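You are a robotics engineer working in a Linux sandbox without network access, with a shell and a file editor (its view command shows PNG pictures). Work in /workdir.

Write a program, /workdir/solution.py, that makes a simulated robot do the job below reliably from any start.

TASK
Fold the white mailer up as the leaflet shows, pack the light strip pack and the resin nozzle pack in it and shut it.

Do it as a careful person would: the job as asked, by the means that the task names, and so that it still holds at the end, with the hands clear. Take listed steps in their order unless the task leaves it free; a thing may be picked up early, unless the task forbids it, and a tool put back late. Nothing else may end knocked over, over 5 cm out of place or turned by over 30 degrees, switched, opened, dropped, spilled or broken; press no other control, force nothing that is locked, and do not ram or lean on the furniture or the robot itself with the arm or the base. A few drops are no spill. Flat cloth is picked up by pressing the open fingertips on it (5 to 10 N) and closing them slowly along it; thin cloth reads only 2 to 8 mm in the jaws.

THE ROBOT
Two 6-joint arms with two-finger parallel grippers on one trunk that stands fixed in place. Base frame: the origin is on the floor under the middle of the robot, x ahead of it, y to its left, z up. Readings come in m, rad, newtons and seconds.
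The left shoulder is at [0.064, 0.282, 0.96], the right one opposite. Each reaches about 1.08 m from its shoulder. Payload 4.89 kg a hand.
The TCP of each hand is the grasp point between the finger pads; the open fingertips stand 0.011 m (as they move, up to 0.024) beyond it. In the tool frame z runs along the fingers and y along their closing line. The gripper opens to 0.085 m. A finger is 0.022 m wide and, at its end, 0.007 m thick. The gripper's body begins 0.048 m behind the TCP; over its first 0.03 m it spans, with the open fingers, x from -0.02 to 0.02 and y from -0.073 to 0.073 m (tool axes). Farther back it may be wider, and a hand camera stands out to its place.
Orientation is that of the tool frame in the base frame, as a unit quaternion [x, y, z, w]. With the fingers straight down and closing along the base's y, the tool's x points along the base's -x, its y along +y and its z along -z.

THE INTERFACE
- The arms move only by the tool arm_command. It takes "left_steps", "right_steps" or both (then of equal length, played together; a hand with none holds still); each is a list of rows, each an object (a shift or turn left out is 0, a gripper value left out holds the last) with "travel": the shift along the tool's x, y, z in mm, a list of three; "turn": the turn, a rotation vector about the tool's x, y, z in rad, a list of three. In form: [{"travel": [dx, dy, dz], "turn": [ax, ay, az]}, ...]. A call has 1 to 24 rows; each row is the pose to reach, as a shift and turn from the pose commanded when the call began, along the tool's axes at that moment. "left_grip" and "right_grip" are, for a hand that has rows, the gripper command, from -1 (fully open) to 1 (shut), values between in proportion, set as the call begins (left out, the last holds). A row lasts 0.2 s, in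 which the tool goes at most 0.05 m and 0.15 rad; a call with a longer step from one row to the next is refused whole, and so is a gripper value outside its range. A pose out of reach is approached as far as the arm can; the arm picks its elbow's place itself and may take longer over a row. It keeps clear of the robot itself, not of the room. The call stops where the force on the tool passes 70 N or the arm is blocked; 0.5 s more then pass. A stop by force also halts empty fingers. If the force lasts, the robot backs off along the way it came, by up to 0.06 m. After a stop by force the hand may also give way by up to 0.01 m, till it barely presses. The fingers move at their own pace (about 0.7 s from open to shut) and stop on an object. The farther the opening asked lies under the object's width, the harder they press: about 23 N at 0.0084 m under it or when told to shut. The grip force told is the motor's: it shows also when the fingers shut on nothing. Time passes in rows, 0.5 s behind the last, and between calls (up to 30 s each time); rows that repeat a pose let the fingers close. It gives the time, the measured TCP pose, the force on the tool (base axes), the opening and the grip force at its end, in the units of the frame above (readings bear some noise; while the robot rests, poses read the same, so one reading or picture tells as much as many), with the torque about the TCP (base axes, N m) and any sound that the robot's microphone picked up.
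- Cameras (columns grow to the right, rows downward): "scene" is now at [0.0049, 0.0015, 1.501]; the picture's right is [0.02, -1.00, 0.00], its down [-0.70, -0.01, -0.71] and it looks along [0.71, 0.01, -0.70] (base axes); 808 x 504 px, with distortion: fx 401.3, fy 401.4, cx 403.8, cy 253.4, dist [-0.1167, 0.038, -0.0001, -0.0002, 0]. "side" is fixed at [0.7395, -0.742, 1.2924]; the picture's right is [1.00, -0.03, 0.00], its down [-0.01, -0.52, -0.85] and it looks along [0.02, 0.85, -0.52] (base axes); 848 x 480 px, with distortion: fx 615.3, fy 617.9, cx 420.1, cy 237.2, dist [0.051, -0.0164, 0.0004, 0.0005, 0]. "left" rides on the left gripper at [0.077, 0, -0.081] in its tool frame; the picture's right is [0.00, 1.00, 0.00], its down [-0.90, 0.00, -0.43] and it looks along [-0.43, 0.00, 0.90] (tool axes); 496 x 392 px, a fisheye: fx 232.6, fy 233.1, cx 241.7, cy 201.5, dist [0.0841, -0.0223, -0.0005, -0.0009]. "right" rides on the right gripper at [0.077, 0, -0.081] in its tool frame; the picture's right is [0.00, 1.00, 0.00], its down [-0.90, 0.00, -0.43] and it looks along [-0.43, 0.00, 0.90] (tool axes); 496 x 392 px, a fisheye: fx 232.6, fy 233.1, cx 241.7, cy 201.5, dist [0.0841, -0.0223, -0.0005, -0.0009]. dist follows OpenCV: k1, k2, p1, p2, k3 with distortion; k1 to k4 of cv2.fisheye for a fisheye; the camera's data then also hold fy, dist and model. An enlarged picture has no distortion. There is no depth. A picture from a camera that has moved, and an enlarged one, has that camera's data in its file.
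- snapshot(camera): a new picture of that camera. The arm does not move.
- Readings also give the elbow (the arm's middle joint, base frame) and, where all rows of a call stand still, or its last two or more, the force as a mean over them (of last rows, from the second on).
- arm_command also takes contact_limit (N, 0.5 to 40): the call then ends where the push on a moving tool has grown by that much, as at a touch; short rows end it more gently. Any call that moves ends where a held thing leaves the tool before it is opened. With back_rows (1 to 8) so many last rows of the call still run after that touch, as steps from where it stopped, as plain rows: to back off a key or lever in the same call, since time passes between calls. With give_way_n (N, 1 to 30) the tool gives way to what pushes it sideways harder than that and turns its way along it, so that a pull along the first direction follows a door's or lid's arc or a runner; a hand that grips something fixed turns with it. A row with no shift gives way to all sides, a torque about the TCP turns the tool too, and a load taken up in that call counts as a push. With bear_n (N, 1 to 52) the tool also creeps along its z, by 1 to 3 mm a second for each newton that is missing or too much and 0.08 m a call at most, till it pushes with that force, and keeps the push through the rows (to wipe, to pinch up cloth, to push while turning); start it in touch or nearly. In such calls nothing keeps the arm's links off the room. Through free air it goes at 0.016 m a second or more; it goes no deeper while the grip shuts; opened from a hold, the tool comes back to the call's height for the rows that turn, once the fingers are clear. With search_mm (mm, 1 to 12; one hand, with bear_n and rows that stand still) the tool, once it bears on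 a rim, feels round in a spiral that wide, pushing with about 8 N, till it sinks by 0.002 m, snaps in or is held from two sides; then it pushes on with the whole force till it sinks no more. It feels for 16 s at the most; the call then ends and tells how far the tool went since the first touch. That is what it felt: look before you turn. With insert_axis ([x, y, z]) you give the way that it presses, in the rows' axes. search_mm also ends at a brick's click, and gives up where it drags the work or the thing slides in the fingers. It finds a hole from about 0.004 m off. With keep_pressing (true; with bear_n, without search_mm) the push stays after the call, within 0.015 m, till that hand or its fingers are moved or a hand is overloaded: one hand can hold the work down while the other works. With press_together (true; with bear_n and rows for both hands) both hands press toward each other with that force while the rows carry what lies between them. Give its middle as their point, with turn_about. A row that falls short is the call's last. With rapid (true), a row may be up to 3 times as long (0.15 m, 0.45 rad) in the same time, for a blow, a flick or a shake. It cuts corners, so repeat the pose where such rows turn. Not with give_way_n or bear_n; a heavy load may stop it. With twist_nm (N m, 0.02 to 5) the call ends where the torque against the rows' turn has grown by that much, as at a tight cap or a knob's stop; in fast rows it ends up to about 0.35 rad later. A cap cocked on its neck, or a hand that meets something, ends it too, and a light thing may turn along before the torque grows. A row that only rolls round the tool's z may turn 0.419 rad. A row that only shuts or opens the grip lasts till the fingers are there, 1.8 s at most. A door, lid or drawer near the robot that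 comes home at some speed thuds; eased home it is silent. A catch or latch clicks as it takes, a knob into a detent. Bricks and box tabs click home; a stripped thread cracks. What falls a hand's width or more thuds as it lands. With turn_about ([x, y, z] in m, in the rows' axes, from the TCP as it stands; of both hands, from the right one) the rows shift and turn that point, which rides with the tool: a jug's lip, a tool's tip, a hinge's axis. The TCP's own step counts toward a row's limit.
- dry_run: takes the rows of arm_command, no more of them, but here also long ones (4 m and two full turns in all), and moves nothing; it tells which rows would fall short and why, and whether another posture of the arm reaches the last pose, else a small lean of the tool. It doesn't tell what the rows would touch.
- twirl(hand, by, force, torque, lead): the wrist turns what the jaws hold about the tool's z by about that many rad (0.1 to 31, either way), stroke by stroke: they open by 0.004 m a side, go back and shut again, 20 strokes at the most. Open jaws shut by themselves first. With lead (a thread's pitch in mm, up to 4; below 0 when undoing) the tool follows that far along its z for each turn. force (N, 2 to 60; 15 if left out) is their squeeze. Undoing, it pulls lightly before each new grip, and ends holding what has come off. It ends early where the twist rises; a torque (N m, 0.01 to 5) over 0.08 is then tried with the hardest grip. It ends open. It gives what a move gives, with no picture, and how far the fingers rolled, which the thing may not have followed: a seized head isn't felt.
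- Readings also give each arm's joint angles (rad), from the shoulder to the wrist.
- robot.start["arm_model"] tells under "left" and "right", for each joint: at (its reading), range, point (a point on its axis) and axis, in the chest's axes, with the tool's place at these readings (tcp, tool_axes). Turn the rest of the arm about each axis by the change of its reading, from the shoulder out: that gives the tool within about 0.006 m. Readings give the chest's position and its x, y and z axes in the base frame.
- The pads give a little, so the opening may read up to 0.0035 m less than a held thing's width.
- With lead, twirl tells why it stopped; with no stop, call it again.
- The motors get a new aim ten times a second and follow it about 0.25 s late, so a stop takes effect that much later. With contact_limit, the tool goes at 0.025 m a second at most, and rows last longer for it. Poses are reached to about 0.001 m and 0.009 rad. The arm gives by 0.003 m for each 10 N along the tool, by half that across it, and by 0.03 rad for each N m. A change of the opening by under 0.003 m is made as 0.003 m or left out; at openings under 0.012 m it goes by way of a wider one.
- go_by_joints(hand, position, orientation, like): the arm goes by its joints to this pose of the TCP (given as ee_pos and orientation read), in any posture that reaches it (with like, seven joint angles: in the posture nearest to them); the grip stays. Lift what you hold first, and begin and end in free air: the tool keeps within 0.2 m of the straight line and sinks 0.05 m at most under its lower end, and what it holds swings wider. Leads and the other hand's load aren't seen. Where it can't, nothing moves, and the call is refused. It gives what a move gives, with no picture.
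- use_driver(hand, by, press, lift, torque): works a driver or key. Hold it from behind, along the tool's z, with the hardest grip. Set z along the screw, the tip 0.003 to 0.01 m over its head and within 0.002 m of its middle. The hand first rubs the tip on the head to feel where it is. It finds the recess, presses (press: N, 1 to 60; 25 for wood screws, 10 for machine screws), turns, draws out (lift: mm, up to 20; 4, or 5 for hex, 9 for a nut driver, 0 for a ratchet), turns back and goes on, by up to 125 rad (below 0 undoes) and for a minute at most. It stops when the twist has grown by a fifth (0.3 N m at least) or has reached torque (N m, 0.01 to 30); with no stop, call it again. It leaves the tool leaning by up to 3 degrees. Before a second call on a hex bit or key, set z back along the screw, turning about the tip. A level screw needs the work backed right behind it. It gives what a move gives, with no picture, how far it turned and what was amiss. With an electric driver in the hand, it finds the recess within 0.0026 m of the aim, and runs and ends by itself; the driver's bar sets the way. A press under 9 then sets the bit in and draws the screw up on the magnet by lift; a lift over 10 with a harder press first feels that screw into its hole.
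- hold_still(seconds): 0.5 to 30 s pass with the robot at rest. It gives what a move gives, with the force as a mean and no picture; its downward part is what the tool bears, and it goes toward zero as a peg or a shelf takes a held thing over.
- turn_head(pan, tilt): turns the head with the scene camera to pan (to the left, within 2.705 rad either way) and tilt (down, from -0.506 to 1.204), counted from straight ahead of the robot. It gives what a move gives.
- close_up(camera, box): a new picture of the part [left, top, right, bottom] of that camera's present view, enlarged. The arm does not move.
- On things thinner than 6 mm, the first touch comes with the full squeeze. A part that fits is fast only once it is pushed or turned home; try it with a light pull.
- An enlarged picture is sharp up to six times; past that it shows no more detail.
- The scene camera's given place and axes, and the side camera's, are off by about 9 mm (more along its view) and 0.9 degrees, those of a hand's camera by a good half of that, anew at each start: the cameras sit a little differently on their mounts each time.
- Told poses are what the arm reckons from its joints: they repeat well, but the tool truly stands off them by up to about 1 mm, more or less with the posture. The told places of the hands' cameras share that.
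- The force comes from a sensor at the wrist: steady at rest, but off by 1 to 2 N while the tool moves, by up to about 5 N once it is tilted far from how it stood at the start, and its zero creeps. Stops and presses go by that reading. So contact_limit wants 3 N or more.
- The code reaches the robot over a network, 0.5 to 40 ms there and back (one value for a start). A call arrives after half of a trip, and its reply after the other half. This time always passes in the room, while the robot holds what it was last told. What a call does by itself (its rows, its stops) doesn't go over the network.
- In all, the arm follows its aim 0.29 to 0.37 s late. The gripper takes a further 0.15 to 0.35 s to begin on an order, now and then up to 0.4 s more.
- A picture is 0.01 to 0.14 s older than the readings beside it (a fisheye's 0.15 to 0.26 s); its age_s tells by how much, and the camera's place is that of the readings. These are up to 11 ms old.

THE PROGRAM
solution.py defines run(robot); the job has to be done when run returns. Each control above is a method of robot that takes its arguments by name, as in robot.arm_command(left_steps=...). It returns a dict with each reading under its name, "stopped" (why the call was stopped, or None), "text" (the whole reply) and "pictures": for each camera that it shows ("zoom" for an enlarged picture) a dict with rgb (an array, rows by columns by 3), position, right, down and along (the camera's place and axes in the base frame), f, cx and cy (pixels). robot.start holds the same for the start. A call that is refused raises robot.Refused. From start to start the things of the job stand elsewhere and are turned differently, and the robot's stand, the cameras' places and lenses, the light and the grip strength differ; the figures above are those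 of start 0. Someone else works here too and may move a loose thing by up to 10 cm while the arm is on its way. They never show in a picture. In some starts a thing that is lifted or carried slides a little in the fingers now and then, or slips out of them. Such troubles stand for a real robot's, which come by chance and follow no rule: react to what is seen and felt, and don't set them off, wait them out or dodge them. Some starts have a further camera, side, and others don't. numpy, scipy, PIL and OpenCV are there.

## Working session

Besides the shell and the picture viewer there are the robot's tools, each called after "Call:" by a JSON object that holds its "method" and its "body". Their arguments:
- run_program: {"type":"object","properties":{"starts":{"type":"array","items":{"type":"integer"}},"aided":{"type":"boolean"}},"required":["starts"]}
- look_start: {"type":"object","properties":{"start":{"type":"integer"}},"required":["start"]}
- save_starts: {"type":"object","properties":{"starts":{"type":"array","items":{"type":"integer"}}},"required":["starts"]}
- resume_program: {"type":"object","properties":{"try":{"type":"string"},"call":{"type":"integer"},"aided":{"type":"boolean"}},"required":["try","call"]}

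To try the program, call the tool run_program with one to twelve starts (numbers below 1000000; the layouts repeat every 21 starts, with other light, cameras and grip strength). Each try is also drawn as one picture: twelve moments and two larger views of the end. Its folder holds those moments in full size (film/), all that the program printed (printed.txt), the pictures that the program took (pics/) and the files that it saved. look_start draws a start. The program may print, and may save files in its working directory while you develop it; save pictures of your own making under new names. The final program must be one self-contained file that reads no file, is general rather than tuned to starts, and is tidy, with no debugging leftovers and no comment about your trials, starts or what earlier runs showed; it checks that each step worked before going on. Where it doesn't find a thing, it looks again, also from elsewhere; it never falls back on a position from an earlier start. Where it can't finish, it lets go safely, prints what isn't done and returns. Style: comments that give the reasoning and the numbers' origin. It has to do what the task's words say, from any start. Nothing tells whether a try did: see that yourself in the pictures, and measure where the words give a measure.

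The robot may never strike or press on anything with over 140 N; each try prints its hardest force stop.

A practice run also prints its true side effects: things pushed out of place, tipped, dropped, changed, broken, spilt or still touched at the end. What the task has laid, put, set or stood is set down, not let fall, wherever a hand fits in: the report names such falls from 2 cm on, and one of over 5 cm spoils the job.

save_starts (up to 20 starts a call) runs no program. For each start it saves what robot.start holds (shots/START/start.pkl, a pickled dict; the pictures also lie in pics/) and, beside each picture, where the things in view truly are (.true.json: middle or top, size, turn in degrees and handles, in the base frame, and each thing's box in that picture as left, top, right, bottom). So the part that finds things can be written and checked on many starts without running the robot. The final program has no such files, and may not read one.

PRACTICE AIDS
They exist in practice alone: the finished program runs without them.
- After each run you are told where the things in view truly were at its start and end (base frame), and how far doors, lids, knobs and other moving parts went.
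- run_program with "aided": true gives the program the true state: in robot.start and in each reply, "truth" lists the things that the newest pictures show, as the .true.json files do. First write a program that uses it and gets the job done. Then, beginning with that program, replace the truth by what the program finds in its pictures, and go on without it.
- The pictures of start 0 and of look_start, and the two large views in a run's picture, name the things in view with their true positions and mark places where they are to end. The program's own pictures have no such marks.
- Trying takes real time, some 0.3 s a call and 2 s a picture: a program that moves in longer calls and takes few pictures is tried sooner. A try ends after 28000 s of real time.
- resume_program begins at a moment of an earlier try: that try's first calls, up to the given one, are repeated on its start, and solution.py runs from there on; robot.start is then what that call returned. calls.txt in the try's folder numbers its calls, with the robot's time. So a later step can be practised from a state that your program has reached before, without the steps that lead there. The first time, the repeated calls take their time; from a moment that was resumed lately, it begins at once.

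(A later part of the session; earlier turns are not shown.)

```bash
cd /workdir && cat src/a_core.py
```

```text
import re
from contextlib import suppress
from functools import partial

import cv2
import numpy as np
from scipy.optimize import least_squares
from scipy.spatial import cKDTree
from scipy.spatial.transform import Rotation

U, V, Z = np.eye(3)
RIGHT, LEFT = 1, -1
HAND = {RIGHT: "right", LEFT: "left"}
CARD = 2.8


class Trouble(Exception):
    """A step did not work and cannot be put right."""


def unit(v):
    return np.asarray(v, float) / (np.linalg.norm(v) + 1e-12)


def turn(axis, degrees):
    return Rotation.from_rotvec(unit(axis) * np.radians(degrees)).as_matrix()


def rotvec(matrix):
    return Rotation.from_matrix(matrix).as_rotvec()


def cos_sin(degrees):
    return np.cos(np.radians(degrees)), np.sin(np.radians(degrees))


def wrap(degrees, period=360):
    return (degrees + period / 2) % period - period / 2


def between(a, b, t):
    """The pose a fraction t of the way from pose a to pose b."""
    swing = Rotation.from_rotvec(rotvec(a[1].T @ b[1]) * t).as_matrix()
    return a[0] + (b[0] - a[0]) * t, a[1] @ swing


class Frame:
    """A frame lying on the table: origin in base mm, yaw of its u axis in degrees."""

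    def __init__(self, origin, yaw):
        self.origin = np.array(origin, float)
        self.yaw = yaw
        self.axes = turn(Z, yaw)

    def point(self, local):
        return self.origin + np.asarray(local, float) @ self.axes.T

    def local(self, point):
        return (np.asarray(point, float) - self.origin) @ self.axes

    def near(self, other, mm, degrees):
        return np.linalg.norm((self.origin - other.origin)[:2]) < mm and abs(wrap(self.yaw - other.yaw)) < degrees

    def pose(self, local, side):
        """Poses are written for the right hand; the left hand gets their mirror image."""
        mirror = np.diag([side, 1, 1])
        return self.point(mirror @ local[0]), self.axes @ mirror @ local[1] @ np.diag([1, side, 1])

    def local_pose(self, pose, side):
        mirror = np.diag([side, 1, 1])
        return mirror @ self.local(pose[0]), mirror @ self.axes.T @ pose[1] @ np.diag([1, side, 1])


def attitude(out=0, back=0, spin=0):
    """Tool axes. At zero the fingers point down and close along u, the camera faces the robot.

    The hand spins about the vertical (camera outward), then leans back (+v) and outward (+u).
    """
    return turn(V, out) @ turn(U, -back) @ turn(Z, spin) @ np.column_stack([-V, -U, -Z])


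def tip_depth(opening):
    """How far the fingertips stand beyond the TCP; they swing on 57.5 mm links."""
    return np.sqrt(57.5 ** 2 - (opening / 2 - 5.6) ** 2) - 33.2


def tips_at(point, axes, opening=0, across=0):
    """The pose that puts the fingertips' middle (or a point `across` from it) at `point`."""
    return np.asarray(point, float) - axes @ [0, across, tip_depth(opening)], axes


def fingertip(opening):
    """Corners of the pad and its backing, measured from the middle between the fingertips.

    Shut, both fingers count as one; open, only the inboard finger does the work.
    """
    half = np.array([(i * x, opening / 2 + y, z) for i in (1, -1)
                     for x, y, z in ((11, 0, 0), (11, 6.5, 0), (7.5, 10, -6), (7.5, 12.5, -10))])
    return half if opening else np.vstack([half, half * [1, -1, 1]])


def touching(point, push, axes, opening=0):
    """The pose in which the fingertip, pushing along `push`, meets the card at `point`.

    `point` lies in the card's mid-plane. The leading corners are averaged softly, so that
    the pose does not jump where one corner takes over from another.
    """
    corners = fingertip(opening) @ axes.T
    lead = corners @ push
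    weights = np.exp((lead - lead.max()) / 2)
    contact = weights @ corners / weights.sum()
    return tips_at(point - contact - push * (lead.max() - contact @ push + CARD / 2), axes, opening)


class Hands:
    """Moves both hands through poses given in the base frame (mm)."""

    def __init__(self, robot):
        self.robot = robot
        self.reply = robot.start
        self.clicks = 0
        self.carrying = False
        self.aim = {side: self.pose(side) for side in HAND}

    def read(self, side, name):
        return self.reply[f"{HAND[side]}_{name}"]

    def pose(self, side):
        return (np.array(self.read(side, "ee_pos")) * 1000,
                Rotation.from_quat(self.read(side, "orientation")).as_matrix())

    def opening(self, side):
        return self.read(side, "grip_width") * 1000

    def force(self, side):
        return np.array(self.reply.get(f"{HAND[side]}_mean force", self.read(side, "ft_force")))

    def arm(self, side):
        """Points along the arm from the elbow to the flange, by the robot's model of its joints."""
        model = self.robot.start["arm_model"][HAND[side]]
        origin, axes, joints = np.array(self.reply["chest position"]), np.eye(3), []
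        for angle, at, point, axis in zip(self.read(side, "joint angles"), model["at"], model["point"], model["axis"]):
            joints.append(1000 * (origin + axes @ point))
            swing = turn(axis, np.degrees(angle - at))
            origin, axes = origin + axes @ (point - swing @ point), axes @ swing
        # The last two axes cross 100 mm behind the flange.
        joints.insert(6, joints[6] - 100 * self.pose(side)[1][:, 2])
        return np.vstack([np.linspace(a, b, 12) for a, b in zip(joints[3:], joints[4:])])

    def wait(self, seconds):
        self.reply = self.robot.hold_still(seconds=seconds)

    def call(self, rows, openings, options):
        """One arm_command. Returns why it stopped, or None."""
        arguments = dict(options)
        for side, poses in rows.items():
            origin, axes = self.aim[side]
            # While a hand bears down, the robot finds the height by itself.
            free = [1, 1, "bear_n" not in options]
            arguments[f"{HAND[side]}_steps"] = [
                {"travel": (axes.T @ ((p - origin) * free)).tolist(), "turn": rotvec(axes.T @ r).tolist()}
                for p, r in poses]
            if side in openings:
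                arguments[f"{HAND[side]}_grip"] = float(np.clip(1 - openings[side] / 42.5, -1, 1))
        try:
            self.reply = self.robot.arm_command(**arguments)
        except self.robot.Refused as refusal:
            raise Trouble(f"a move was refused ({refusal})") from refusal
        self.clicks += len(re.findall("click", "".join(re.findall("heard:.*", self.reply["text"]))))
        why = self.reply["stopped"] or ("out of reach" if "out of reach" in self.reply["text"] else None)
        for side, poses in rows.items():
            if why and "row's line" in why:
                row = int(re.search(r"row (\d+)", why).group(1))
                a, b = ([self.aim[side]] + poses)[row - 1:row + 1]
                way = b[0] - a[0]
                along = (self.pose(side)[0] - a[0]) @ way / max(way @ way, 1e-9)
                self.aim[side] = a[0] + along * way, between(a, b, np.clip(along, 0, 1))[1]
            elif why:
                self.aim[side] = self.pose(side)
            elif "bear_n" in options:
                self.aim[side] = np.r_[poses[-1][0][:2], self.pose(side)[0][2]], poses[-1][1]
            else:
                self.aim[side] = poses[-1]
        return why

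    def move(self, ways, openings=None, step=40, still=0, **options):
        """Runs the hands through their waypoints together. True if a contact_limit ended it."""
        rows = {side: [] for side in ways}
        last = {side: self.aim[side] for side in ways}
        for i in range(max(map(len, ways.values()), default=0)):
            goal = {side: way[min(i, len(way) - 1)] for side, way in ways.items()}
            count = 1 + int(max(max(np.linalg.norm(goal[side][0] - last[side][0]) / step,
                                    np.linalg.norm(rotvec(last[side][1].T @ goal[side][1])) / 0.13)
                                for side in ways))
            for side in ways:
                rows[side] += [between(last[side], goal[side], (k + 1) / count) for k in range(count)]
            last = goal
        rows = {side: poses + poses[-1:] * still for side, poses in rows.items()}
        while any(rows.values()):
            why = self.call({side: poses[:24] for side, poses in rows.items()}, openings or {}, options)
            done = 24
            if why and "as much as was asked" in why:
                return True
            if why and "left the tool" in why and not self.carrying:
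                # Letting go of card that was only pressed on is reported in this way, too.
                done = int(re.search(r"row (\d+)", why).group(1))
                rest = {side: poses[done - 1:] for side, poses in rows.items()}
                return self.move(rest, openings, step + 1, **options)
            if why:
                raise Trouble(f"a hand was stopped ({why})")
            rows = {side: poses[done:] for side, poses in rows.items()}
        return False
```

```bash
cd /workdir && cat src/b_vision.py
```

```text
# ------------------------------------------------------------------------------------------------
# The mailer's shape: measured on enlarged pictures of the flat blank, scaled by its known size.
# u runs to the right, v from the base's middle toward the lid; creases lie in the card's mid-plane.

def panel_table():
    """Each panel's parent, a point on its crease, the crease's axis and its outline when flat."""
    def both_halves(half):
        return half + [(-u, v) for u, v in reversed(half)]

    panels = {
        "base": (None, 54 * V, -U, both_halves([(88.2, -54), (88.2, 54)])),
        "front": ("base", -54 * V, -U, both_halves([(84.8, -113.2), (84.8, -54)])),
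        "back": ("base", 54 * V, U, both_halves([(84.8, 54), (84.8, 113.2)])),
        "lid": ("back", 113.2 * V, U, both_halves([(77.1, 113.2), (77.1, 217.5)])),
        "tuck": ("lid", 217.5 * V, U, both_halves([(72.2, 217.5), (72.2, 250), (66.3, 264.4), (52, 270.3)])),
    }
    ear = [(84.8, 57.2), (130.3, 57.3), (134.2, 61.3), (134.2, 94.7), (109.3, 109), (84.8, 111.6)]
    wing = [(77.1, 114.5), (88.7, 118), (100.6, 125.8), (114.5, 141.6), (126.5, 160), (126.5, 193.2), (77.1, 210.3)]
    for side, hand in HAND.items():
        for name, parent, outline in (
                ("front ear", "front", [(u, -v) for u, v in ear]), ("back ear", "back", ear), ("wing", "lid", wing),
                ("wall", "base", [(88.2, -54), (93, -55.4), (147.1, -55.4), (147.1, 55.4), (93, 55.4), (88.2, 54)]),
                ("top", f"{hand} wall", [(147.1, -51.5), (154.1, -51.5), (154.1, 51.5), (147.1, 51.5)]),
                ("inner", f"{hand} top", [(154.1, -51.5), (210.1, -48.2), (210.1, 48.2), (154.1, 51.5)])):
            panels[f"{hand} {name}"] = (parent, side * outline[0][0] * U, -side * V,
                                        [(side * u, v) for u, v in outline])
    return panels


def sides_of(outline):
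    """Start, end and outward normal of each side of a convex outline."""
    start = np.array(outline, float)
    end = np.roll(start, -1, axis=0)
    normal = (end - start) @ [[0, -1], [1, 0]]
    normal *= (np.sign(((start - start.mean(0)) * normal).sum(1)) / np.linalg.norm(normal, axis=1))[:, None]
    return start, end, normal


PANELS = panel_table()
SIDES = [sides_of(panel[3]) for panel in PANELS.values()]


def within(index, points):
    start, _, normal = SIDES[index]
    return (points[:, :2] @ normal.T < (start * normal).sum(1)).all(1)


def edge_table():
    """Points 4 mm apart along all outlines: panel, place, outward normal and whether the card is cut there."""
    outlines = [(index, 1, sides) for index, sides in enumerate(SIDES)]
    for u in (-81.2, 81.2):
        for v in (-28, 28):
            slot = [(u - 2.25, v - 11.3), (u + 2.25, v - 11.3), (u + 2.25, v + 11.3), (u - 2.25, v + 11.3)]
            outlines.append((0, -1, sides_of(slot)))
    rows = []
    for index, sense, sides in outlines:
        for start, end, normal in zip(*sides):
            count = max(1, int(np.linalg.norm(end - start) / 4))
            rows += [(index, sense, *(start + (end - start) * (k + 0.5) / count), 0, *(sense * normal), 0)
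                     for k in range(count)]
    rows = np.array(rows)
    point, outward, slot = rows[:, 2:5], rows[:, 5:8], rows[:, 1] < 0
    crease = np.any([within(index, point + outward) for index in range(len(SIDES))], axis=0)
    return rows[:, 0].astype(int), point, outward, slot | ~crease, slot


EDGE_PANEL, EDGE_POINT, EDGE_OUTWARD, EDGE_CUT, EDGE_SLOT = edge_table()


def carried_by(crease):
    """Which edge points move when this crease is folded."""
    names = [crease]
    for name, panel in PANELS.items():
        if panel[0] in names:
            names.append(name)
    return np.isin(EDGE_PANEL, [list(PANELS).index(name) for name in names])


class Mailer:
    """The mailer as it stands: the frame of its base, and the degrees by which each crease is folded."""

    def __init__(self, frame, angles):
        placed = {None: (frame.axes, frame.point(Z * CARD / 2))}
        for name, (parent, pivot, axis, _) in PANELS.items():
            axes, origin = placed[parent]
            fold = turn(axis, angles.get(name, 0))
            placed[name] = axes @ fold, origin + axes @ (pivot - fold @ pivot)
        self.axes, self.origins = (np.array([placed[name][k] for name in PANELS]) for k in (0, 1))

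    def outlines(self):
        return [origin + sides[0] @ axes[:, :2].T for origin, axes, sides in zip(self.origins, self.axes, SIDES)]

    def edge_points(self, face):
        """The edge points on the inner (face = 1) or outer (-1) face of the card."""
        flat = EDGE_POINT + np.outer(face, Z) * CARD / 2
        return self.origins[EDGE_PANEL] + np.einsum("nij,nj->ni", self.axes[EDGE_PANEL], flat)

    def first_hit(self, eye, points):
        """How far the sight line through each point runs till it meets card, as a share of the way there."""
        nearest = np.full(len(points), np.inf)
        for index, (origin, axes) in enumerate(zip(self.origins, self.axes)):
            start, way = (eye - origin) @ axes, (points - eye) @ axes
            share = -start[2] / (way[:, 2] + 1e-9)
            # A point that lies buried in this panel is hidden as well.
            share[(np.abs(start[2] + way[:, 2]) < 1) & within(index, start + way)] = 0.998
            nearest = np.where(within(index, start + share[:, None] * way), np.minimum(nearest, share), nearest)
        return nearest

    def edges(self, camera):
        """Where the picture has to step from white card to something darker, and in which direction.

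        That is so against the background, and also against other card where the brown cut shows.
        """
        normal = self.axes[EDGE_PANEL, :, 2]
        outward = np.einsum("nij,nj->ni", self.axes[EDGE_PANEL], EDGE_OUTWARD)
        sight = camera.position - self.edge_points(0 * EDGE_PANEL)
        sight /= np.linalg.norm(sight, axis=1)[:, None]
        face = np.sign((normal * sight).sum(1))
        points = self.edge_points(face)
        cut_shows = EDGE_CUT & ((outward * sight).sum(1) > 0.3)
        along = np.cross(normal, outward)
        across = np.cross(along, sight)
        across *= np.sign((across * (outward - normal * (face * cut_shows)[:, None])).sum(1))[:, None]
        end_on = np.linalg.norm(across, axis=1) < 0.3
        in_view = self.first_hit(camera.position, points) > 0.999
        against_room = np.isinf(self.first_hit(camera.position, points + 3 * across))
        pixels = camera.project(points)
        tangent = camera.project(points + along) - pixels
        step = tangent @ [[0, -1], [1, 0]] / np.linalg.norm(tangent, axis=1)[:, None]
        step *= np.sign(((camera.project(points + across) - pixels) * step).sum(1))[:, None]
        shown = in_view & ~end_on & (cut_shows | against_room | EDGE_SLOT) & camera.shows(pixels)
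        return shown, face, pixels, step


# ------------------------------------------------------------------------------------------------
# Seeing

class Camera:
    """A picture and its camera. `error` corrects the mount: three turns (degrees), three shifts (mm)."""

    def __init__(self, picture, error):
        self.picture = picture
        axes = np.column_stack([picture["right"], picture["down"], picture["along"]])
        self.position = 1000 * np.array(picture["position"]) + axes @ error[3:]
        self.axes = axes @ Rotation.from_rotvec(np.radians(error[:3])).as_matrix()

    def project(self, points):
        x, y, z = np.moveaxis((points - self.position) @ self.axes, -1, 0)
        picture, k = self.picture, self.picture.get("dist", np.zeros(4))
        radius = np.hypot(x, y) + 1e-9
        if picture.get("model") == "fisheye":
            angle = np.arctan2(radius, z)
            scale = angle * np.polyval([k[3], k[2], k[1], k[0], 1], angle ** 2) / radius
        else:
            z = np.maximum(z, 1)
            scale = np.polyval([k[1], k[0], 1], (radius / z) ** 2) / z
        return np.stack([picture["cx"] + picture["f"] * x * scale,
                         picture["cy"] + picture.get("fy", picture["f"]) * y * scale], axis=-1)

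    def shows(self, pixels):
        inside = ((pixels > 5) & (pixels < np.array(self.picture["rgb"].shape[1::-1]) - 6)).all(-1)
        if "hands" in self.picture:
            inside &= sample(self.picture["hands"], np.atleast_3d(pixels.T).T).reshape(inside.shape) == 0
        return inside

    def whiteness(self, pixels):
        """The weakest colour channel: high on white card, low on the table and on all that is coloured."""
        if "white" not in self.picture:
            self.picture["white"] = cv2.GaussianBlur(self.picture["rgb"].min(2).astype("f4"), (0, 0), 0.6)
        return sample(self.picture["white"], pixels)

    def drop_to(self, height, points):
        """Where the sight lines through these points meet a level plane."""
        way = points - self.position
        return self.position + way * ((height - self.position[2]) / way[..., 2:])


def sample(image, pixels):
    return cv2.remap(image, pixels.astype("f4"), None, cv2.INTER_LINEAR, borderMode=cv2.BORDER_REPLICATE)


def paint_block(camera, image, pose, x, y, z, colour):
    """Paints over what a block hides that spans these ranges of a tool's axes."""
    corners = np.array([(a, b, c) for a in x for b in y for c in z])
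    hull = cv2.convexHull(camera.project(pose[0] + corners @ pose[1].T).clip(-3000, 3000).astype("i4"))
    cv2.fillConvexPoly(image, hull, colour)


def plan_grid(low, high, height, cell):
    x, y = np.meshgrid(np.arange(low[0], high[0], cell), np.arange(low[1], high[1], cell), indexing="ij")
    return np.stack([x, y, np.full(x.shape, height)], axis=-1)


def find_steps(camera, pixels, step, reach):
    """The offset (pixels) of the best step from bright to dark across each edge, and its strength (0 to 1)."""
    offsets = np.arange(-reach - 1.5, reach + 1.6, 0.5)
    line = pixels[:, None] + offsets[:, None] * step[:, None]
    # Averaging along the edge evens out the flutes that show in the cut.
    profile = sum(camera.whiteness(line + k * step[:, None, ::-1] * [1, -1]) for k in (-1.5, 0, 1.5)) / 3
    fall = profile[:, :-4] - profile[:, 4:]
    offsets = offsets[2:-2]
    best = 1 + (fall * (1 - 0.4 * (offsets / offsets[-1]) ** 2))[:, 1:-1].argmax(1)
    before, peak, after = (fall[np.arange(len(fall)), best + k] for k in (-1, 0, 1))
    offset = offsets[best] + np.clip(0.25 * (after - before) / np.maximum(2 * peak - before - after, 1e-3), -0.5, 0.5)
    white = np.percentile(camera.picture["white"], 97)
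    return offset, np.clip(peak / (0.12 * white) - 0.5, 0, 1)


def agreement(camera, mailer, part=True, reach=2):
    """How many of the expected edges are in the picture, and how many were expected."""
    shown, _, pixels, step = mailer.edges(camera)
    shown &= part
    return (find_steps(camera, pixels[shown], step[shown], reach)[1].sum(), shown.sum()) if shown.any() else (0, 0)


def fit(scenes, start, spread, reaches):
    """Adjusts parameters till the edges fit. `scenes` turns them into (camera, mailer) pairs.

    `spread` is how far each may be off at the outset; the search narrows through `reaches` (pixels).
    """
    start, spread = np.array(start, float), np.array(spread, float)
    shift = np.zeros(len(start))
    for reach in reaches:
        slopes, misses, strengths = [], [], []
        nudged = [scenes(start + spread * (shift + 0.01 * row)) for row in np.eye(len(start))]
        for k, (camera, mailer) in enumerate(scenes(start + spread * shift)):
            shown, face, pixels, step = mailer.edges(camera)
            if shown.any():
                offset, strength = find_steps(camera, pixels[shown], step[shown], reach)
                moved = np.array([pairs[k][0].project(pairs[k][1].edge_points(face)) for pairs in nudged]) - pixels
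                slopes.append((moved * step).sum(-1).T[shown] / 0.01)
                misses.append(offset)
                strengths.append(strength)
        if not slopes:
            break
        slope, miss, strength = map(np.concatenate, (slopes, misses, strengths))
        change = np.zeros(len(start))
        for scale in np.geomspace(reach, max(0.6, reach / 6), 6):
            # Fingers and shadows make false edges: what does not agree with the rest loses its weight.
            weighted = slope.T * strength / (1 + ((miss - slope @ change) / scale) ** 2) ** 2 / scale ** 2
            change = np.linalg.solve(weighted @ slope + np.eye(len(start)), weighted @ miss - shift)
        shift += change
    return start + spread * shift


def search_mailer(camera, near, angles, radius, yaws, cell=3):
    """Tries the mailer's silhouette at all places within `radius` of a frame, at each yaw."""
    half = 150
    corner = near.origin[:2] - radius - half * cell
    grid = plan_grid(corner, 2 * near.origin[:2] - corner, near.origin[2], cell)
    plan = camera.whiteness(camera.project(grid))
    best = -np.inf, near
    for yaw in yaws:
        shape = np.zeros((2 * half, 2 * half), "u1")
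        for outline in Mailer(Frame(near.origin, yaw), angles).outlines():
            cells = (camera.drop_to(near.origin[2], outline) - near.origin)[:, 1::-1] / cell + half
            cv2.fillConvexPoly(shape, np.round(cells).astype("i4"), 1)
        outside = cv2.dilate(shape, np.ones((13, 13), "u1")) - shape
        inside = shape - cv2.erode(shape, np.ones((13, 13), "u1"))
        contrast = cv2.matchTemplate(plan, (inside / inside.sum() - outside / outside.sum()).astype("f4"), cv2.TM_CCORR)
        if contrast.max() > best[0]:
            row, column = np.unravel_index(contrast.argmax(), contrast.shape)
            best = contrast.max(), Frame(grid[row + half, column + half], yaw)
    return best[1]


def first_fit(picture, near, error):
    """Fits the flat blank's place together with the head camera's mount, which alone scales it by up to 3 %.

    Returns the share of the edges that fit, the place and the mount's error.
    """
    def scene(x):
        return Camera(picture, x[3:]), Mailer(Frame([*x[:2], near.origin[2]], x[2]), {})

    x = fit(lambda x: [scene(x)], [*near.origin[:2], near.yaw, *error], [25, 25, 4] + [0.9] * 3 + [12] * 3,
            (24, 20, 14, 8, 5, 3, 2))
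    found, expected = agreement(*scene(x))
    return found / max(expected, 60), Frame([*x[:2], near.origin[2]], x[2]), x[3:]


def table_grey(camera, blank):
    """The table's colour in this camera, taken 15 mm outside the flat blank's edges."""
    points = blank.edge_points(0 * EDGE_PANEL) + 15 * EDGE_OUTWARD @ blank.axes[0].T
    pixels = camera.project(points)
    bare = np.isinf(blank.first_hit(camera.position, points)) & camera.shows(pixels)
    return np.median(sample(camera.picture["rgb"], pixels[None, bare])[0], axis=0) + 1.0


class Table:
    """The room to work in (base mm): the table's front and right edges, the mat's edge and the leaflet's foot."""

    def __init__(self, camera, near):
        blank = Mailer(near, {})
        covered = np.zeros(camera.picture["rgb"].shape[:2], "u1")
        for outline in blank.outlines():
            cv2.fillConvexPoly(covered, np.round(camera.project(outline)).astype("i4"), 1)
        covered = cv2.dilate(covered, np.ones((9, 9), "u1"))
        grid = plan_grid(near.origin[:2] - [330, 750], near.origin[:2] + 450, near.origin[2], 1.5)
        x, y, pixels = grid[:, 0, 0], grid[0, :, 1], camera.project(grid)
        seen = camera.shows(pixels) & (sample(covered, pixels) == 0)
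        colours = cv2.GaussianBlur(sample(camera.picture["rgb"], pixels).astype("f4") + 1, (5, 1), 0)
        red, green, blue = np.moveaxis(np.log(colours / table_grey(camera, blank)), 2, 0)

        purple = (seen & (blue - green > 0.25) & (red > green)).sum(0) > 60
        self.left = y[purple].min() if purple.any() else y[-1]
        band = (y < self.left - 15) & (y > self.left - 500)

        # The top is lighter than the table's front face: coming toward the robot, that is the first long step.
        plain = seen & (np.abs(blue - red) < 0.3)
        light = (red + green + blue) / 3
        step = np.clip(light[4:] - light[:-4], 0, 0.4) * (plain[4:] & plain[:-4])
        votes = step[:, band].mean(1) * (x[2:-2] < near.origin[0] + 60)
        if votes.max() < 0.04:
            raise Trouble("the table's front edge is not in view")
        last = np.flatnonzero(votes > 0.6 * votes.max())[-1]
        self.front = x[max(last - 5, 0) + votes[max(last - 5, 0):last + 1].argmax() + 2]

        # To the right of the blank, the table ends at the first change of tint that runs along all of it.
        tint = (blue - red)[np.abs(x - self.front - 180) < 160]
        votes = np.abs(np.median(tint[:, 8:] - tint[:, :-8], axis=0)) * (y[4:-4] < near.origin[1] - 260)
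        self.right = y[np.flatnonzero(votes >= min(0.07, votes.max()))[-1] + 2]

        white = (seen & (light > 0.45))[:, band].mean(1) > 0.22
        self.back = x[white & (x > self.front + 300)].min(initial=x[-1])
        self.corners = np.array([(a, b, near.origin[2]) for a in (self.front, self.back) for b in (self.left, self.right)])

    def carries(self, point):
        return self.front < point[0] < self.back + 30 and self.right - 20 < point[1] < self.left + 60


# The packs are cartons of 84 x 48 x 17 mm.
PACK = np.array([(u, v, z) for u in (-24, 24) for v in (-42, 42) for z in (0, 17)], float)
PACKS = ("light strip pack", "resin nozzle pack")
# The range of hue (degrees) and the least saturation: blue print, orange print and yellow cloth.
COLOURS = {"light strip pack": (200, 232, 0.28), "resin nozzle pack": (10, 34, 0.36), "duster": (38, 62, 0.4)}


def coloured(camera, name, grey):
    """Which pixels have this thing's colour, once the light's cast is taken out with the table's grey."""
    balanced = cv2.GaussianBlur(camera.picture["rgb"] * (grey.mean() / grey), (0, 0), 0.7).astype("f4")
    hue, saturation, value = cv2.split(cv2.cvtColor(balanced, cv2.COLOR_RGB2HSV))
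    low, high, least = COLOURS[name]
    return ((hue > low) & (hue < high) & (saturation > least) & (value > 0.3 * grey.mean())).astype("u1")


def find_packs(camera, name, grey, height):
    """Frames (v along the pack) that fit patches of the pack's colour, each with its misfit in mm."""
    mm_per_pixel = 0.9 * (height - camera.position[2]) / camera.axes[2, 2] / camera.picture["f"]
    # The white label splits the colour in two; 22 mm of closing joins the halves.
    join = np.ones((int(22 / mm_per_pixel) | 1,) * 2, "u1")
    colour = cv2.morphologyEx(coloured(camera, name, grey), cv2.MORPH_OPEN, np.ones((3, 3), "u1"))
    count, labels = cv2.connectedComponents(cv2.morphologyEx(colour, cv2.MORPH_CLOSE, join))
    directions = np.column_stack(cos_sin(np.arange(0, 360, 7.5)))
    found = []
    for label in range(1, count):
        pixels = np.argwhere(labels == label)[:, ::-1]
        if not 1200 < len(pixels) * mm_per_pixel ** 2 < 9000:
            continue
        extent = (pixels @ directions.T).max(0) + 0.5

        def misfit(place):
            corners = camera.project(Frame([*place[:2], height], place[2]).point(PACK))
            return ((corners @ directions.T).max(0) - extent) * mm_per_pixel

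        sight = camera.axes @ np.r_[(pixels.mean(0) - [camera.picture["cx"], camera.picture["cy"]]), camera.picture["f"]]
        middle = camera.drop_to(height + 8, camera.position + sight)
        best = min((least_squares(misfit, [*middle[:2], yaw], loss="soft_l1") for yaw in (0, 45, 90, 135)),
                   key=lambda result: result.cost)
        found.append((np.sqrt(np.mean(best.fun ** 2)), Frame([*best.x[:2], height], best.x[2])))
    return sorted(found, key=lambda pair: pair[0])


class Eyes:
    """Takes the pictures, and keeps what is known of how the two cameras in use sit on their mounts."""

    def __init__(self, hands):
        self.hands = hands
        self.errors = {"scene": np.zeros(6), "right": np.zeros(6)}
        self.greys = {}
        self.wide = None

    def shot(self, name):
        picture = self.hands.robot.snapshot(camera=name)["pictures"][name]
        picture["rgb"] = np.array(picture["rgb"], order="C")
        if name == "scene":
            self.wide = picture
        return Camera(picture, self.errors[name])

    def zoom(self, points):
        """An enlarged scene picture of these points, with the parts marked that the hands hide."""
        pixels = Camera(self.wide, self.errors["scene"]).project(points)
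        size = np.array(self.wide["rgb"].shape[1::-1])
        # 14 pixels of margin are 35 mm on the table; enlarging past six times shows nothing more.
        half = size / 2 * np.clip(((np.ptp(pixels, axis=0) + 28) / size).max(), 1 / 6, 1)
        middle = np.clip((pixels.min(0) + pixels.max(0)) / 2, half, size - half)
        box = [int(edge) for edge in np.r_[middle - half, middle + half]]
        picture = self.hands.robot.close_up(camera="scene", box=box)["pictures"]["zoom"]
        camera = Camera(picture, self.errors["scene"])
        picture["hands"] = np.zeros(picture["rgb"].shape[:2], "u1")
        for side in HAND:
            span = self.hands.opening(side) / 2 + 13
            # Fingers, linkage, body and hand camera are taken as blocks, the arm as a chain of balls.
            for x, y, z in (((-12, 12), span, (24, -20)), ((-22, 22), 70, (-20, -100)),
                            ((-55, 42), 42, (-90, -190)), ((60, 100), 16, (-80, -118))):
                paint_block(camera, picture["hands"], self.hands.pose(side), x, (-y, y), z, 255)
            for centre in self.hands.arm(side):
                depth = (centre - camera.position) @ camera.axes[:, 2]
                if depth > 150:
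                    cv2.circle(picture["hands"], camera.project(centre).astype(int).tolist(),
                               int(60 / depth * picture["f"]), 255, -1)
        return camera


def track(camera, box, folds, creases):
    """Fits the mailer's place and folds, beginning with the last ones. `creases` may have moved far.

    Returns the share of the expected edges that the picture bears out, the place and the folds.
    """
    def refine(box, folds, names, spread, reaches):
        def state(x):
            return Frame([*x[:2], box.origin[2]], x[2]), {**folds, **dict(zip(names, x[3:]))}

        start = [*box.origin[:2], box.yaw, *(folds[name] for name in names)]
        return state(fit(lambda x: [(camera, Mailer(*state(x)))], start, spread + [1.5] * len(names), reaches))

    box, folds = refine(box, folds, [], [6, 6, 3], (16, 12, 8, 4))
    for crease in creases:
        def score(angle):
            found, expected = agreement(camera, Mailer(box, {**folds, crease: angle}), carried_by(crease), 3)
            # Without clear evidence, as behind a hand, the crease stays where it was expected.
            return found - 0.4 * expected - np.interp(abs(angle - folds[crease]), (0, 10, 25, 170), (0, 0.3, 5, 8))

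        folds = {**folds, crease: max(np.arange(-40, 131, 2.0), key=score)}
    box, folds = refine(box, folds, list(folds), [2, 2, 1], (8, 6, 4, 3, 2))
    found, expected = agreement(camera, Mailer(box, folds))
    return found / max(expected, 60), box, folds
```

```bash
cd /workdir && cat src/c_bench.py
```

```text
# ------------------------------------------------------------------------------------------------
# Looking, holding and shifting

SHOULDER = {RIGHT: np.array([60, -420, 0]), LEFT: np.array([60, 420, 0])}
SQUARE = Frame([0, 0, 0], -90)
# No point of the flat blank lies farther than 230 mm from this one.
BLANK_MIDDLE = np.array([0, 46, 0])


def from_shoulder(side, point):
    return (point - SHOULDER[side]) * [1, 1, 0]


class Bench:
    """What is known of the scene, and the plain moves. These are given in the mailer's frame,
    with u counting toward the side of the hand that moves."""

    def __init__(self, robot):
        self.hands = Hands(robot)
        self.eyes = Eyes(self.hands)
        self.box = SQUARE
        self.folds = dict.fromkeys(list(PANELS)[1:], 0.0)
        self.unsure = set()
        self.table = None

    # ---- moving

    def go(self, side, *poses, opening=None, **options):
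        way = [self.box.pose(pose, side) for pose in poses] or [self.hands.aim[side]]
        return self.hands.move({side: way}, None if opening is None else {side: opening}, **options)

    def here(self, side, shift=(0, 0, 0)):
        point, axes = self.box.local_pose(self.hands.aim[side], side)
        return point + shift, axes

    def short_of(self, side, pose):
        return np.linalg.norm(self.box.local_pose(self.hands.pose(side), side)[0] - pose[0])

    def over(self, side, place, height):
        """The pose with the fingertips this high over a place on the table (base frame), the hand facing ahead."""
        frame = Frame([*place[:2], self.box.origin[2]], -90)
        return self.box.local_pose(frame.pose(tips_at(height * Z, attitude(back=-15), 40), side), side)

    def bear(self, side, force, *poses, **options):
        down = self.hands.aim[side][1].T @ -Z
        self.go(side, *poses, bear_n=force, insert_axis=down.tolist(), **options)

    def travel(self, side, pose, opening, height=200):
        """Up, across and down again."""
        start = self.here(side)
        way = [(np.array([p[0], p[1], max(p[2], height)]), r) for p, r in (start, pose)]
        if start[0][2] < height - 1:
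            self.go(side, way[0])
        # The wrist cannot turn through its back: a wide turn goes by way of the camera facing the robot.
        if np.linalg.norm(rotvec(start[1].T @ pose[1])) > np.radians(120):
            way.insert(1, ((way[0][0] + way[1][0]) / 2, self.over(side, Z, 0)[1]))
        self.go(side, *way[1:], pose, opening=opening, still=1)

    def open_jaws(self, side, opening):
        """Opens a hand that was under load, and takes where it then stands as its aim."""
        self.go(side, opening=opening, still=4)
        self.hands.aim[side] = self.hands.pose(side)

    def park(self, *sides):
        """Beside the work and out of the scene camera's view, above all that stands on the table."""
        ways = {side: [SQUARE.pose((np.array([490, 540, 990]), attitude()), side)] for side in sides}
        self.hands.move({side: way for side, way in ways.items()
                         if np.linalg.norm(way[0][0] - self.hands.aim[side][0]) > 2})

    def press(self, side, force, depth=18):
        if not self.go(side, self.here(side, (0, 0, -depth)), step=3, contact_limit=6):
            raise Trouble("the holding hand found nothing to press on")
        self.bear(side, force, still=8, keep_pressing=True)
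        self.touched(self.hands.pose(side), self.hands.opening(side))  #dev

    def approach(self, side, pose, opening, height):
        """Goes to a pose just short of the mailer, and sees to it that the mailer is still there."""
        self.travel(side, pose, opening, height)
        self.check_place()

    def feel_to(self, side, pose, limit):
        """A last stretch through what should be free air; it ends at a push of `limit` newtons."""
        if self.go(side, pose, step=5, contact_limit=limit):
            raise Trouble("something is in the hand's way")

    def hold(self, side, u, v, axes, opening, force, height=150):
        """Presses the card on the table with both fingertips, and keeps pressing."""
        self.approach(side, tips_at((u, v, 75), axes, opening), opening, height)
        self.feel_to(side, tips_at((u, v, 12), axes, opening), 12)
        self.press(side, force)
        self.check_place()

    def pinch(self, side, name):
        self.go(side, opening=0, still=5)
        if self.hands.opening(side) < 1.5:
            raise Trouble(f"the {name} is not in the jaws")

    def let_go(self, side, *shifts):
        """Lifts a hand that has pressed. Its aim lay below where it stood, so it is read anew in free air."""
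        self.go(side, self.here(side, (0, 0, 35)), step=10, still=1)
        self.hands.aim[side] = self.hands.pose(side)
        if shifts:
            self.go(side, *[self.here(side, shift) for shift in shifts])

    def withdraw(self):
        """From wherever they are, the hands put down what they hold, let go and back out along their fingers."""
        hands = self.hands
        hands.aim = {side: hands.pose(side) for side in HAND}
        if hands.carrying and hands.read(RIGHT, "grip_force") > 1:
            with suppress(Trouble):
                point, axes = self.here(RIGHT)
                if not self.flat() and point[0] < 170:
                    # From over the box, the pack goes back to the table beside it.
                    self.carry(*[(np.array([u, point[1], z]), axes) for u, z in ((point[0], 110), (235, 110), (235, 55))])
                self.set_down()
        hands.carrying = False
        # The hand that holds the card down goes last, or the other would push the mailer away.
        for side in sorted(HAND, key=lambda side: hands.force(side)[2]):
            with suppress(Trouble):
                self.open_jaws(side, min(hands.opening(side) + 16, 85))
                point, axes = self.here(side)
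                if point[0] < 400:
                    point = point - 70 * axes[:, 2]
                    self.go(side, (point, axes), (np.r_[point[:2], max(point[2], 200)], axes), step=20)
        with suppress(Trouble):
            self.park(*HAND)
            hands.wait(0.5)
        hands.aim = {side: hands.pose(side) for side in HAND}

    # ---- looking

    def look(self, *creases):
        """Finds the mailer anew, and the angles of the creases named and of those bent since the last look."""
        creases = [crease for crease in self.folds if crease in creases or crease in self.unsure]
        # Taken end for end, the flat blank still fits 70 % of its edges; a wrong place of the box fits 40 %.
        enough = 0.8 if self.flat() else 0.68
        box, results = self.box, []
        for reach, swing in ((0, 0), (150, 45), (200, 180)):
            if reach:
                yaws = self.box.yaw + np.arange(-swing, swing, 5)
                box = search_mailer(self.eyes.shot("scene"), self.box, self.folds, reach, yaws)
            camera = self.eyes.zoom(np.vstack(Mailer(box, self.folds).outlines()))
            results.append(track(camera, box, self.folds, creases))
            if results[-1][0] < 0.8 and 5 < self.folds["back"] < 50:
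                # Half creased, the blank may have tipped over on its lid, with the base in the air.
                results.append(track(camera, box, {**self.folds, "base": self.folds["back"]}, creases))
            share, found, folds = max(results, key=lambda result: result[0])
            self.seen(camera, creases, found, folds, share)  #dev
            if share > enough:
                break
        # A weaker fit counts only as the best of all three searches.
        if share < enough - 0.18:
            raise Trouble("the mailer is not to be seen")
        self.box, self.folds, self.unsure = found, {crease: folds[crease] for crease in self.folds}, set()

    def check_place(self, *creases, mm=10):
        """Looks, and gives up the present move if the mailer is not where that move was planned for."""
        before = self.box
        self.look(*creases)
        if not self.box.near(before, mm, mm / 2):
            raise Trouble("the mailer has been moved")

    def expect(self, folds):
        """Notes where creases should come to rest. The next look measures them."""
        self.folds.update(folds)
        self.unsure.update(folds)

    def flat(self):
        return self.folds["front"] < 20 and self.folds["back"] < 8

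    def find_blank(self):
        """A first, rough place for the blank: on a table of the usual height, where the head looks or beside it."""
        pan, tilt = self.hands.reply["head pan, tilt"]
        for aside in (0, 0.4, -0.4):
            if aside:
                self.hands.robot.turn_head(pan=pan + aside, tilt=tilt)
            camera = self.eyes.shot("scene")
            centre = camera.drop_to(730, camera.position + camera.axes[:, 2])
            box = search_mailer(camera, Frame(centre, 0), {}, 350, range(0, 360, 5))
            picture = self.eyes.zoom(np.vstack(Mailer(box, {}).outlines())).picture
            share, box, error = first_fit(picture, box, self.eyes.errors["scene"])
            if share > 0.78:
                self.box, self.eyes.errors["scene"] = box, error
                return
        raise Trouble("the flat mailer is not to be seen")

    def calibrate(self):
        """Fits the blank's place and both cameras' mounts to three views of the hand's camera and one of the head's.

        The hand's views lie far apart and are turned against each other, so that an error of
        its mount shows as a disagreement between them, not as a shift of the blank.
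        """
        middle = self.box.point(BLANK_MIDDLE)
        over = Frame([min(middle[0], 800), min(middle[1], 30), middle[2]], -90)
        first = self.eyes.zoom(np.vstack(Mailer(self.box, {}).outlines()))
        pictures = []
        for place, axes in (((130, -30, 170), attitude(out=20, back=-10, spin=80)),
                            ((-60, -30, 180), attitude(back=-10, spin=-80)), ((0, -90, 170), attitude(back=-15))):
            self.travel(RIGHT, self.box.local_pose(over.pose((np.array(place), axes), RIGHT), RIGHT), 85, 0)
            self.go(RIGHT, still=1)
            pictures.append(self.eyes.shot("right").picture)
        self.park(RIGHT)
        self.look()
        share, before, _ = track(first, self.box, {}, [])
        if share < 0.6 or not self.box.near(before, 3, 1):
            raise Trouble("the mailer has been moved")
        rough = search_mailer(Camera(pictures[-1], self.eyes.errors["right"]), self.box, {}, 45,
                              self.box.yaw + np.arange(-4, 5, 2), cell=2)
        scene_error = self.eyes.errors["scene"] + np.r_[0, 0, 0, (rough.origin - self.box.origin) @ first.axes]

        def scenes(x):
            blank = Mailer(Frame(x[:3], x[3]), {})
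            return [(Camera(picture, x[4:10]), blank) for picture in pictures] + [(Camera(first.picture, x[10:]), blank)]

        spread = [10, 10, 15, 3] + [0.5] * 3 + [4] * 3 + [0.9] * 3 + [12] * 3
        x = fit(scenes, np.r_[rough.origin, rough.yaw, self.eyes.errors["right"], scene_error], spread,
                (14, 14, 8, 5, 3, 2, 2))
        self.calibrated(pictures, first, x, scenes)  #dev
        if any(found < 0.5 * expected for found, expected in (agreement(*pair) for pair in scenes(x))):
            raise Trouble("the cameras do not agree on the blank's place")
        self.box = Frame(x[:3], x[3])
        self.eyes.errors = {"right": x[4:10], "scene": x[10:]}
        if not self.eyes.greys:
            self.eyes.greys = {"right": table_grey(*scenes(x)[2]), "scene": table_grey(*scenes(x)[3])}

    # ---- shifting the mailer

    def grip_point(self):
        return BLANK_MIDDLE if self.flat() else -3 * V

    def slide(self, goal):
        """The standing front wall is a handle: pinched by its middle, the box goes just where the hand goes."""
        c, s = cos_sin(self.folds["front"])
        axes = attitude(back=self.folds["front"] - 90, spin=90)
        grip, above = (tips_at((0, -54 - height * c, 1.4 + height * s), axes) for height in (30, 95))
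        self.approach(RIGHT, above, 30, 120)
        self.feel_to(RIGHT, grip, 8)
        self.pinch(RIGHT, "front wall")
        self.box = goal
        self.go(RIGHT, grip, step=12, still=2)
        self.go(RIGHT, opening=30, still=4)
        self.go(RIGHT, above, (above[0] + [120, 0, 50], axes), step=25)
        self.park(RIGHT)

    def ways_to(self, goal):
        """Three ways, as rows of x, y, z (of the grip point) and yaw: to where it can turn, the turn, and the rest.

        On the spot, the table holds the wide card against turning better than two fingertips turn it.
        Once the card slides, little of that friction is left: so it is turned while it goes in circles.
        """
        def line(a, b):
            return np.linspace(a, b, 2 + int(np.linalg.norm((b - a)[:2]) / 20))

        swing = wrap(goal.yaw - self.box.yaw)
        start = np.r_[self.box.point(self.grip_point()), self.box.yaw]
        end = goal.point(self.grip_point())
        pivot = start.copy()
        if self.flat() and (abs(swing) > 10 or abs(start[1] - end[1]) > 30):
            # Here the blank is off the mat, the table carries it all round, and the leaflet's foot is out of its way.
            pivot[:2] = min(self.table.front + 185, self.table.back - 280, 830), end[1]
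        circles = int(np.ceil((abs(swing) - 0.7) / 12))
        turning = [pivot]
        for t in np.linspace(0, 1, 12 * circles + 1)[1:]:
            c, s = cos_sin(135 + 360 * circles * t)
            turning.append(pivot + [14 + 20 * c, -14 + 20 * s, 0, swing * t])
        return line(start, pivot), np.array(turning), line(turning[-1], np.r_[end, turning[-1][3]])

    def frame_at(self, row):
        return Frame(row[:3] - turn(Z, row[3]) @ self.grip_point(), row[3])

    def drag(self, side, way):
        """Slides the mailer under two fingertips: rubber grips the card better than the card grips the table."""
        # The wrist has room for 84 degrees of the card's turn, half on each side of straight ahead.
        way = way[np.abs(way[:, 3] - way[0, 3]) <= 84]
        # The pads creep: the card follows by 94 % of the way and two thirds of the turn. The arm gives by 2 mm.
        hand_way = way[0] + (way - way[0]) * [1.06, 1.06, 1, 1.5]
        hand_way[-1, :2] += 2 * unit(way[-1, :2] - way[-2, :2])
        axes = turn(Z, side * wrap(-90 - (hand_way[0, 3] + hand_way[-1, 3]) / 2)) @ attitude(back=-15)
        self.hold(side, 0, self.grip_point()[1], axes, 85 if self.flat() else 50, 14, height=110)
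        pose = self.here(side)
        self.bear(side, 14, *[self.box.local_pose(self.frame_at(row).pose(pose, side), side) for row in hand_way],
                  step=13, still=3)
        self.box = self.frame_at(way[-1])
        self.let_go(side, (0, 0, 70))
        self.park(side)

    def duster_on_blank(self):
        """If the duster lies on the flat blank: a place beside the blank where it can be held."""
        middle = self.box.point(BLANK_MIDDLE)
        camera = self.eyes.zoom(middle + [(250, -50, 0), (-250, -50, 0), (250, 400, 0), (-250, 400, 0)])
        grid = plan_grid(middle - 400, middle + 400, middle[2] + 12, 5)
        pixels = camera.project(grid)
        cloth = sample(coloured(camera, "duster", self.eyes.greys["scene"]), pixels) * camera.shows(pixels)
        gap = cKDTree(self.box.point(EDGE_POINT[EDGE_CUT])[:, :2]).query(grid[..., :2])[0]
        touch = grid[(cv2.erode(cloth, np.ones((3, 3), "u1")) > 0) & (gap < 4)]
        places = grid[(cv2.erode(cloth, np.ones((9, 9), "u1")) > 0) & (gap > 40)]
        if len(touch) and len(places):
            return places[np.linalg.norm(places - touch.mean(0), axis=1).argmin()]
        return None

    def bring_to(self, x, y, slack):
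        """Squares the mailer to the table, with its base's middle at this place. `slack`: mm in u and v, degrees."""
        goal = Frame([x, y, self.box.origin[2]], -90)
        for _ in range(12):
            self.look()
            off, swing = goal.local(self.box.origin), abs(wrap(self.box.yaw - goal.yaw))
            if (np.abs([*off[:2], swing]) < slack).all():
                return
            self.park(*HAND)
            if self.folds["front"] > 60:
                self.slide(goal)
                continue
            ways = self.ways_to(goal)
            if self.clear_packs(list(map(self.frame_at, np.vstack(ways)))):
                continue
            duster = self.duster_on_blank() if len(ways[0]) > 2 else None
            if duster is not None:
                # The duster would come along: it is held in its place while the blank is drawn out.
                self.travel(LEFT, self.over(LEFT, duster, 45), 30)
                self.press(LEFT, 20, depth=52)
                self.drag(RIGHT, ways[0])
                self.let_go(LEFT, (0, 0, 70))
                self.park(LEFT)
            else:
                # How far a wide turn came out has to be seen before the mailer goes near the edge.
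                self.drag(LEFT if ways[0][0, 1] > 150 else RIGHT, np.vstack(ways[:2] if swing > 10 else ways))
        raise Trouble("the mailer does not follow the hand")

    # ---- handling the packs

    def find_pack(self, name):
        """The pack's frame, v along it. The head looks first, then the hand from above."""
        height = self.box.origin[2]
        for misfit, pack in find_packs(self.eyes.zoom(self.table.corners), name, self.eyes.greys["scene"], height):
            if misfit < 3 and self.table.carries(pack.origin):
                return pack
        for ahead in (100, 280):
            self.travel(RIGHT, self.over(RIGHT, (min(self.table.front + ahead, 900), self.table.right + 170), 180), 85)
            pack = self.pack_under_hand(name, height)
            if pack and self.table.carries(pack.origin):
                return pack
        raise Trouble(f"the {name} is not to be seen")

    def pack_under_hand(self, name, height):
        self.go(RIGHT, still=1)
        camera = self.eyes.shot("right")
        # Near the pack, the fingers shine in its colour.
        for y in np.outer((1, -1), self.hands.opening(RIGHT) / 2 + np.array([-4, 14])):
            paint_block(camera, camera.picture["rgb"], self.hands.pose(RIGHT), (-14, 14), y, (-20, 24), (0, 0, 0))
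        found = find_packs(camera, name, self.eyes.greys["right"], height)
        self.pack_seen(camera, name, height, found)  #dev
        return found[0][1] if found and found[0][0] < 3 else None

    def over_pack(self, pack, z):
        """The pose with the fingertips z above the pack's underside.

        The hand leans 15 degrees along the pack, as it must in the box to clear the lid. An upright
        hand reaches 900 mm, and 4.7 mm more for each degree that it leans: far off it leans sideways, too.
        """
        outward = from_shoulder(RIGHT, pack.origin)
        across, along, _ = unit(outward) @ pack.axes
        lacking = np.linalg.norm(outward) - 875 - 4.7 * 15 * along
        out = -np.sign(across) * np.clip(lacking / 4.7 / max(abs(across), 0.3), 0, 10)
        return self.box.local_pose(pack.pose(tips_at((0, 3, z), attitude(out=out, back=-15), 48), RIGHT), RIGHT)

    def pick(self, name, pack):
        outward = from_shoulder(RIGHT, pack.origin)
        yaw = np.degrees(np.arctan2(outward[1], outward[0])) - 90
        pack = Frame(pack.origin, yaw + wrap(pack.yaw - yaw, 180))
        # The hand's own pictures are the more exact, and show whether the pack is still there on the way down.
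        heights = [65, 30]
        for _ in range(8):
            aimed = pack
            self.travel(RIGHT, self.over_pack(aimed, heights[0]), 66, height=110 if heights[0] > 30 else 0)
            pack = self.pack_under_hand(name, aimed.origin[2])
            if pack is None:
                raise Trouble(f"the {name} is not where it was")
            pack = Frame(pack.origin, aimed.yaw + wrap(pack.yaw - aimed.yaw, 180))
            heights = heights[1:] if pack.near(aimed, 12, 10) else [65, 30]
            if not heights:
                break
        else:
            raise Trouble(f"the {name} does not stay in its place")
        self.go(RIGHT, self.over_pack(pack, 25), step=15)
        lowest = self.over_pack(pack, 9)
        if self.go(RIGHT, lowest, step=4, contact_limit=7) or self.short_of(RIGHT, lowest) > 3:
            raise Trouble(f"the fingers find no room beside the {name}")
        # Each millimetre adds 2 to 6 N. 4 N carry the carton, a full squeeze crushes it. The jaws make
        # no steps under 3 mm, so they open in between.
        for opening in range(46, 41, -1):
            self.go(RIGHT, opening=opening, still=6)
            self.log('grip %.1f %.1f' % (self.hands.opening(RIGHT), self.hands.read(RIGHT, 'grip_force')))  #dev
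            if self.hands.read(RIGHT, "grip_force") > 3.8:
                break
            self.go(RIGHT, opening=52, still=4)
        else:
            raise Trouble(f"the {name} is not in the jaws")
        self.hands.carrying = True
        self.carry(self.here(RIGHT, (0, 0, 24)), step=8)

    def carry(self, *poses, step=20):
        self.go(RIGHT, *poses, step=step)
        if self.hands.read(RIGHT, "grip_force") < 1:
            raise Trouble("the pack has slipped out of the jaws")

    def set_down(self):
        """Lowers the pack till it stands on something, and lets go. A touch high up has to be felt twice."""
        point, axes = self.here(RIGHT)
        lowest = np.r_[point[:2], 6 + tip_depth(48) * -axes[2, 2]], axes
        for _ in range(2):
            if not self.go(RIGHT, lowest, step=4, contact_limit=5) or self.here(RIGHT)[0][2] < lowest[0][2] + 8:
                break
        self.hands.carrying = False
        self.go(RIGHT, opening=54, still=4)
        self.go(RIGHT, (np.r_[point[:2], 110], axes), step=12)

    def clear_packs(self, way):
        """Moves a pack to the right that lies in the flat blank's way or under the working hands. True if it did."""
        if not self.flat():
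            return False
        goal = way[-1]
        edges = [frame.point(EDGE_POINT[EDGE_CUT]) for frame in way]
        now, swept = cKDTree(edges[0]), cKDTree(np.vstack(edges))

        def room(pack):
            """The side flap ends at u = 213 mm, and a hand that leans outward needs 25 mm more."""
            rim = pack.point(np.vstack([PACK[::2], PACK[::2] * [1, 0, 0]]))
            # A pack that the blank only leaves behind may lie as close as it likes.
            needed = min(20, now.query(rim)[0].min() - 2)
            return min(swept.query(rim)[0].min() - needed, goal.local(rim)[:, 0].min() - 238)

        packs = {name: self.find_pack(name) for name in PACKS}
        in_way = sorted((name for name in packs if room(packs[name]) < 0),
                        key=lambda name: -goal.local(packs[name].origin)[0])
        if not in_way:
            return False
        spots = [Frame(goal.point((u, v, 0)), -90) for u in range(280, 410, 10) for v in range(40, 330, 10)]
        spots = [spot for spot in spots if spot.origin[1] > self.table.right + 40 and room(spot) > 0
                 and swept.query(spot.point(PACK[::2]))[0].min() > 30
                 and np.linalg.norm(from_shoulder(RIGHT, spot.origin)) < 900]
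        for name in in_way:
            (other,) = (pack for key, pack in packs.items() if key != name)
            free = [spot for spot in spots if not spot.near(other, 110, 360)]
            if free:
                spot = min(free, key=lambda spot: np.linalg.norm(spot.origin - packs[name].origin) - min(room(spot), 15) * 3)
                self.pick(name, packs[name])
                self.carry(self.over_pack(spot, 33))
                self.set_down()
                self.park(RIGHT)
                return True
        raise Trouble(f"there is no free place for the {in_way[0]}")
```

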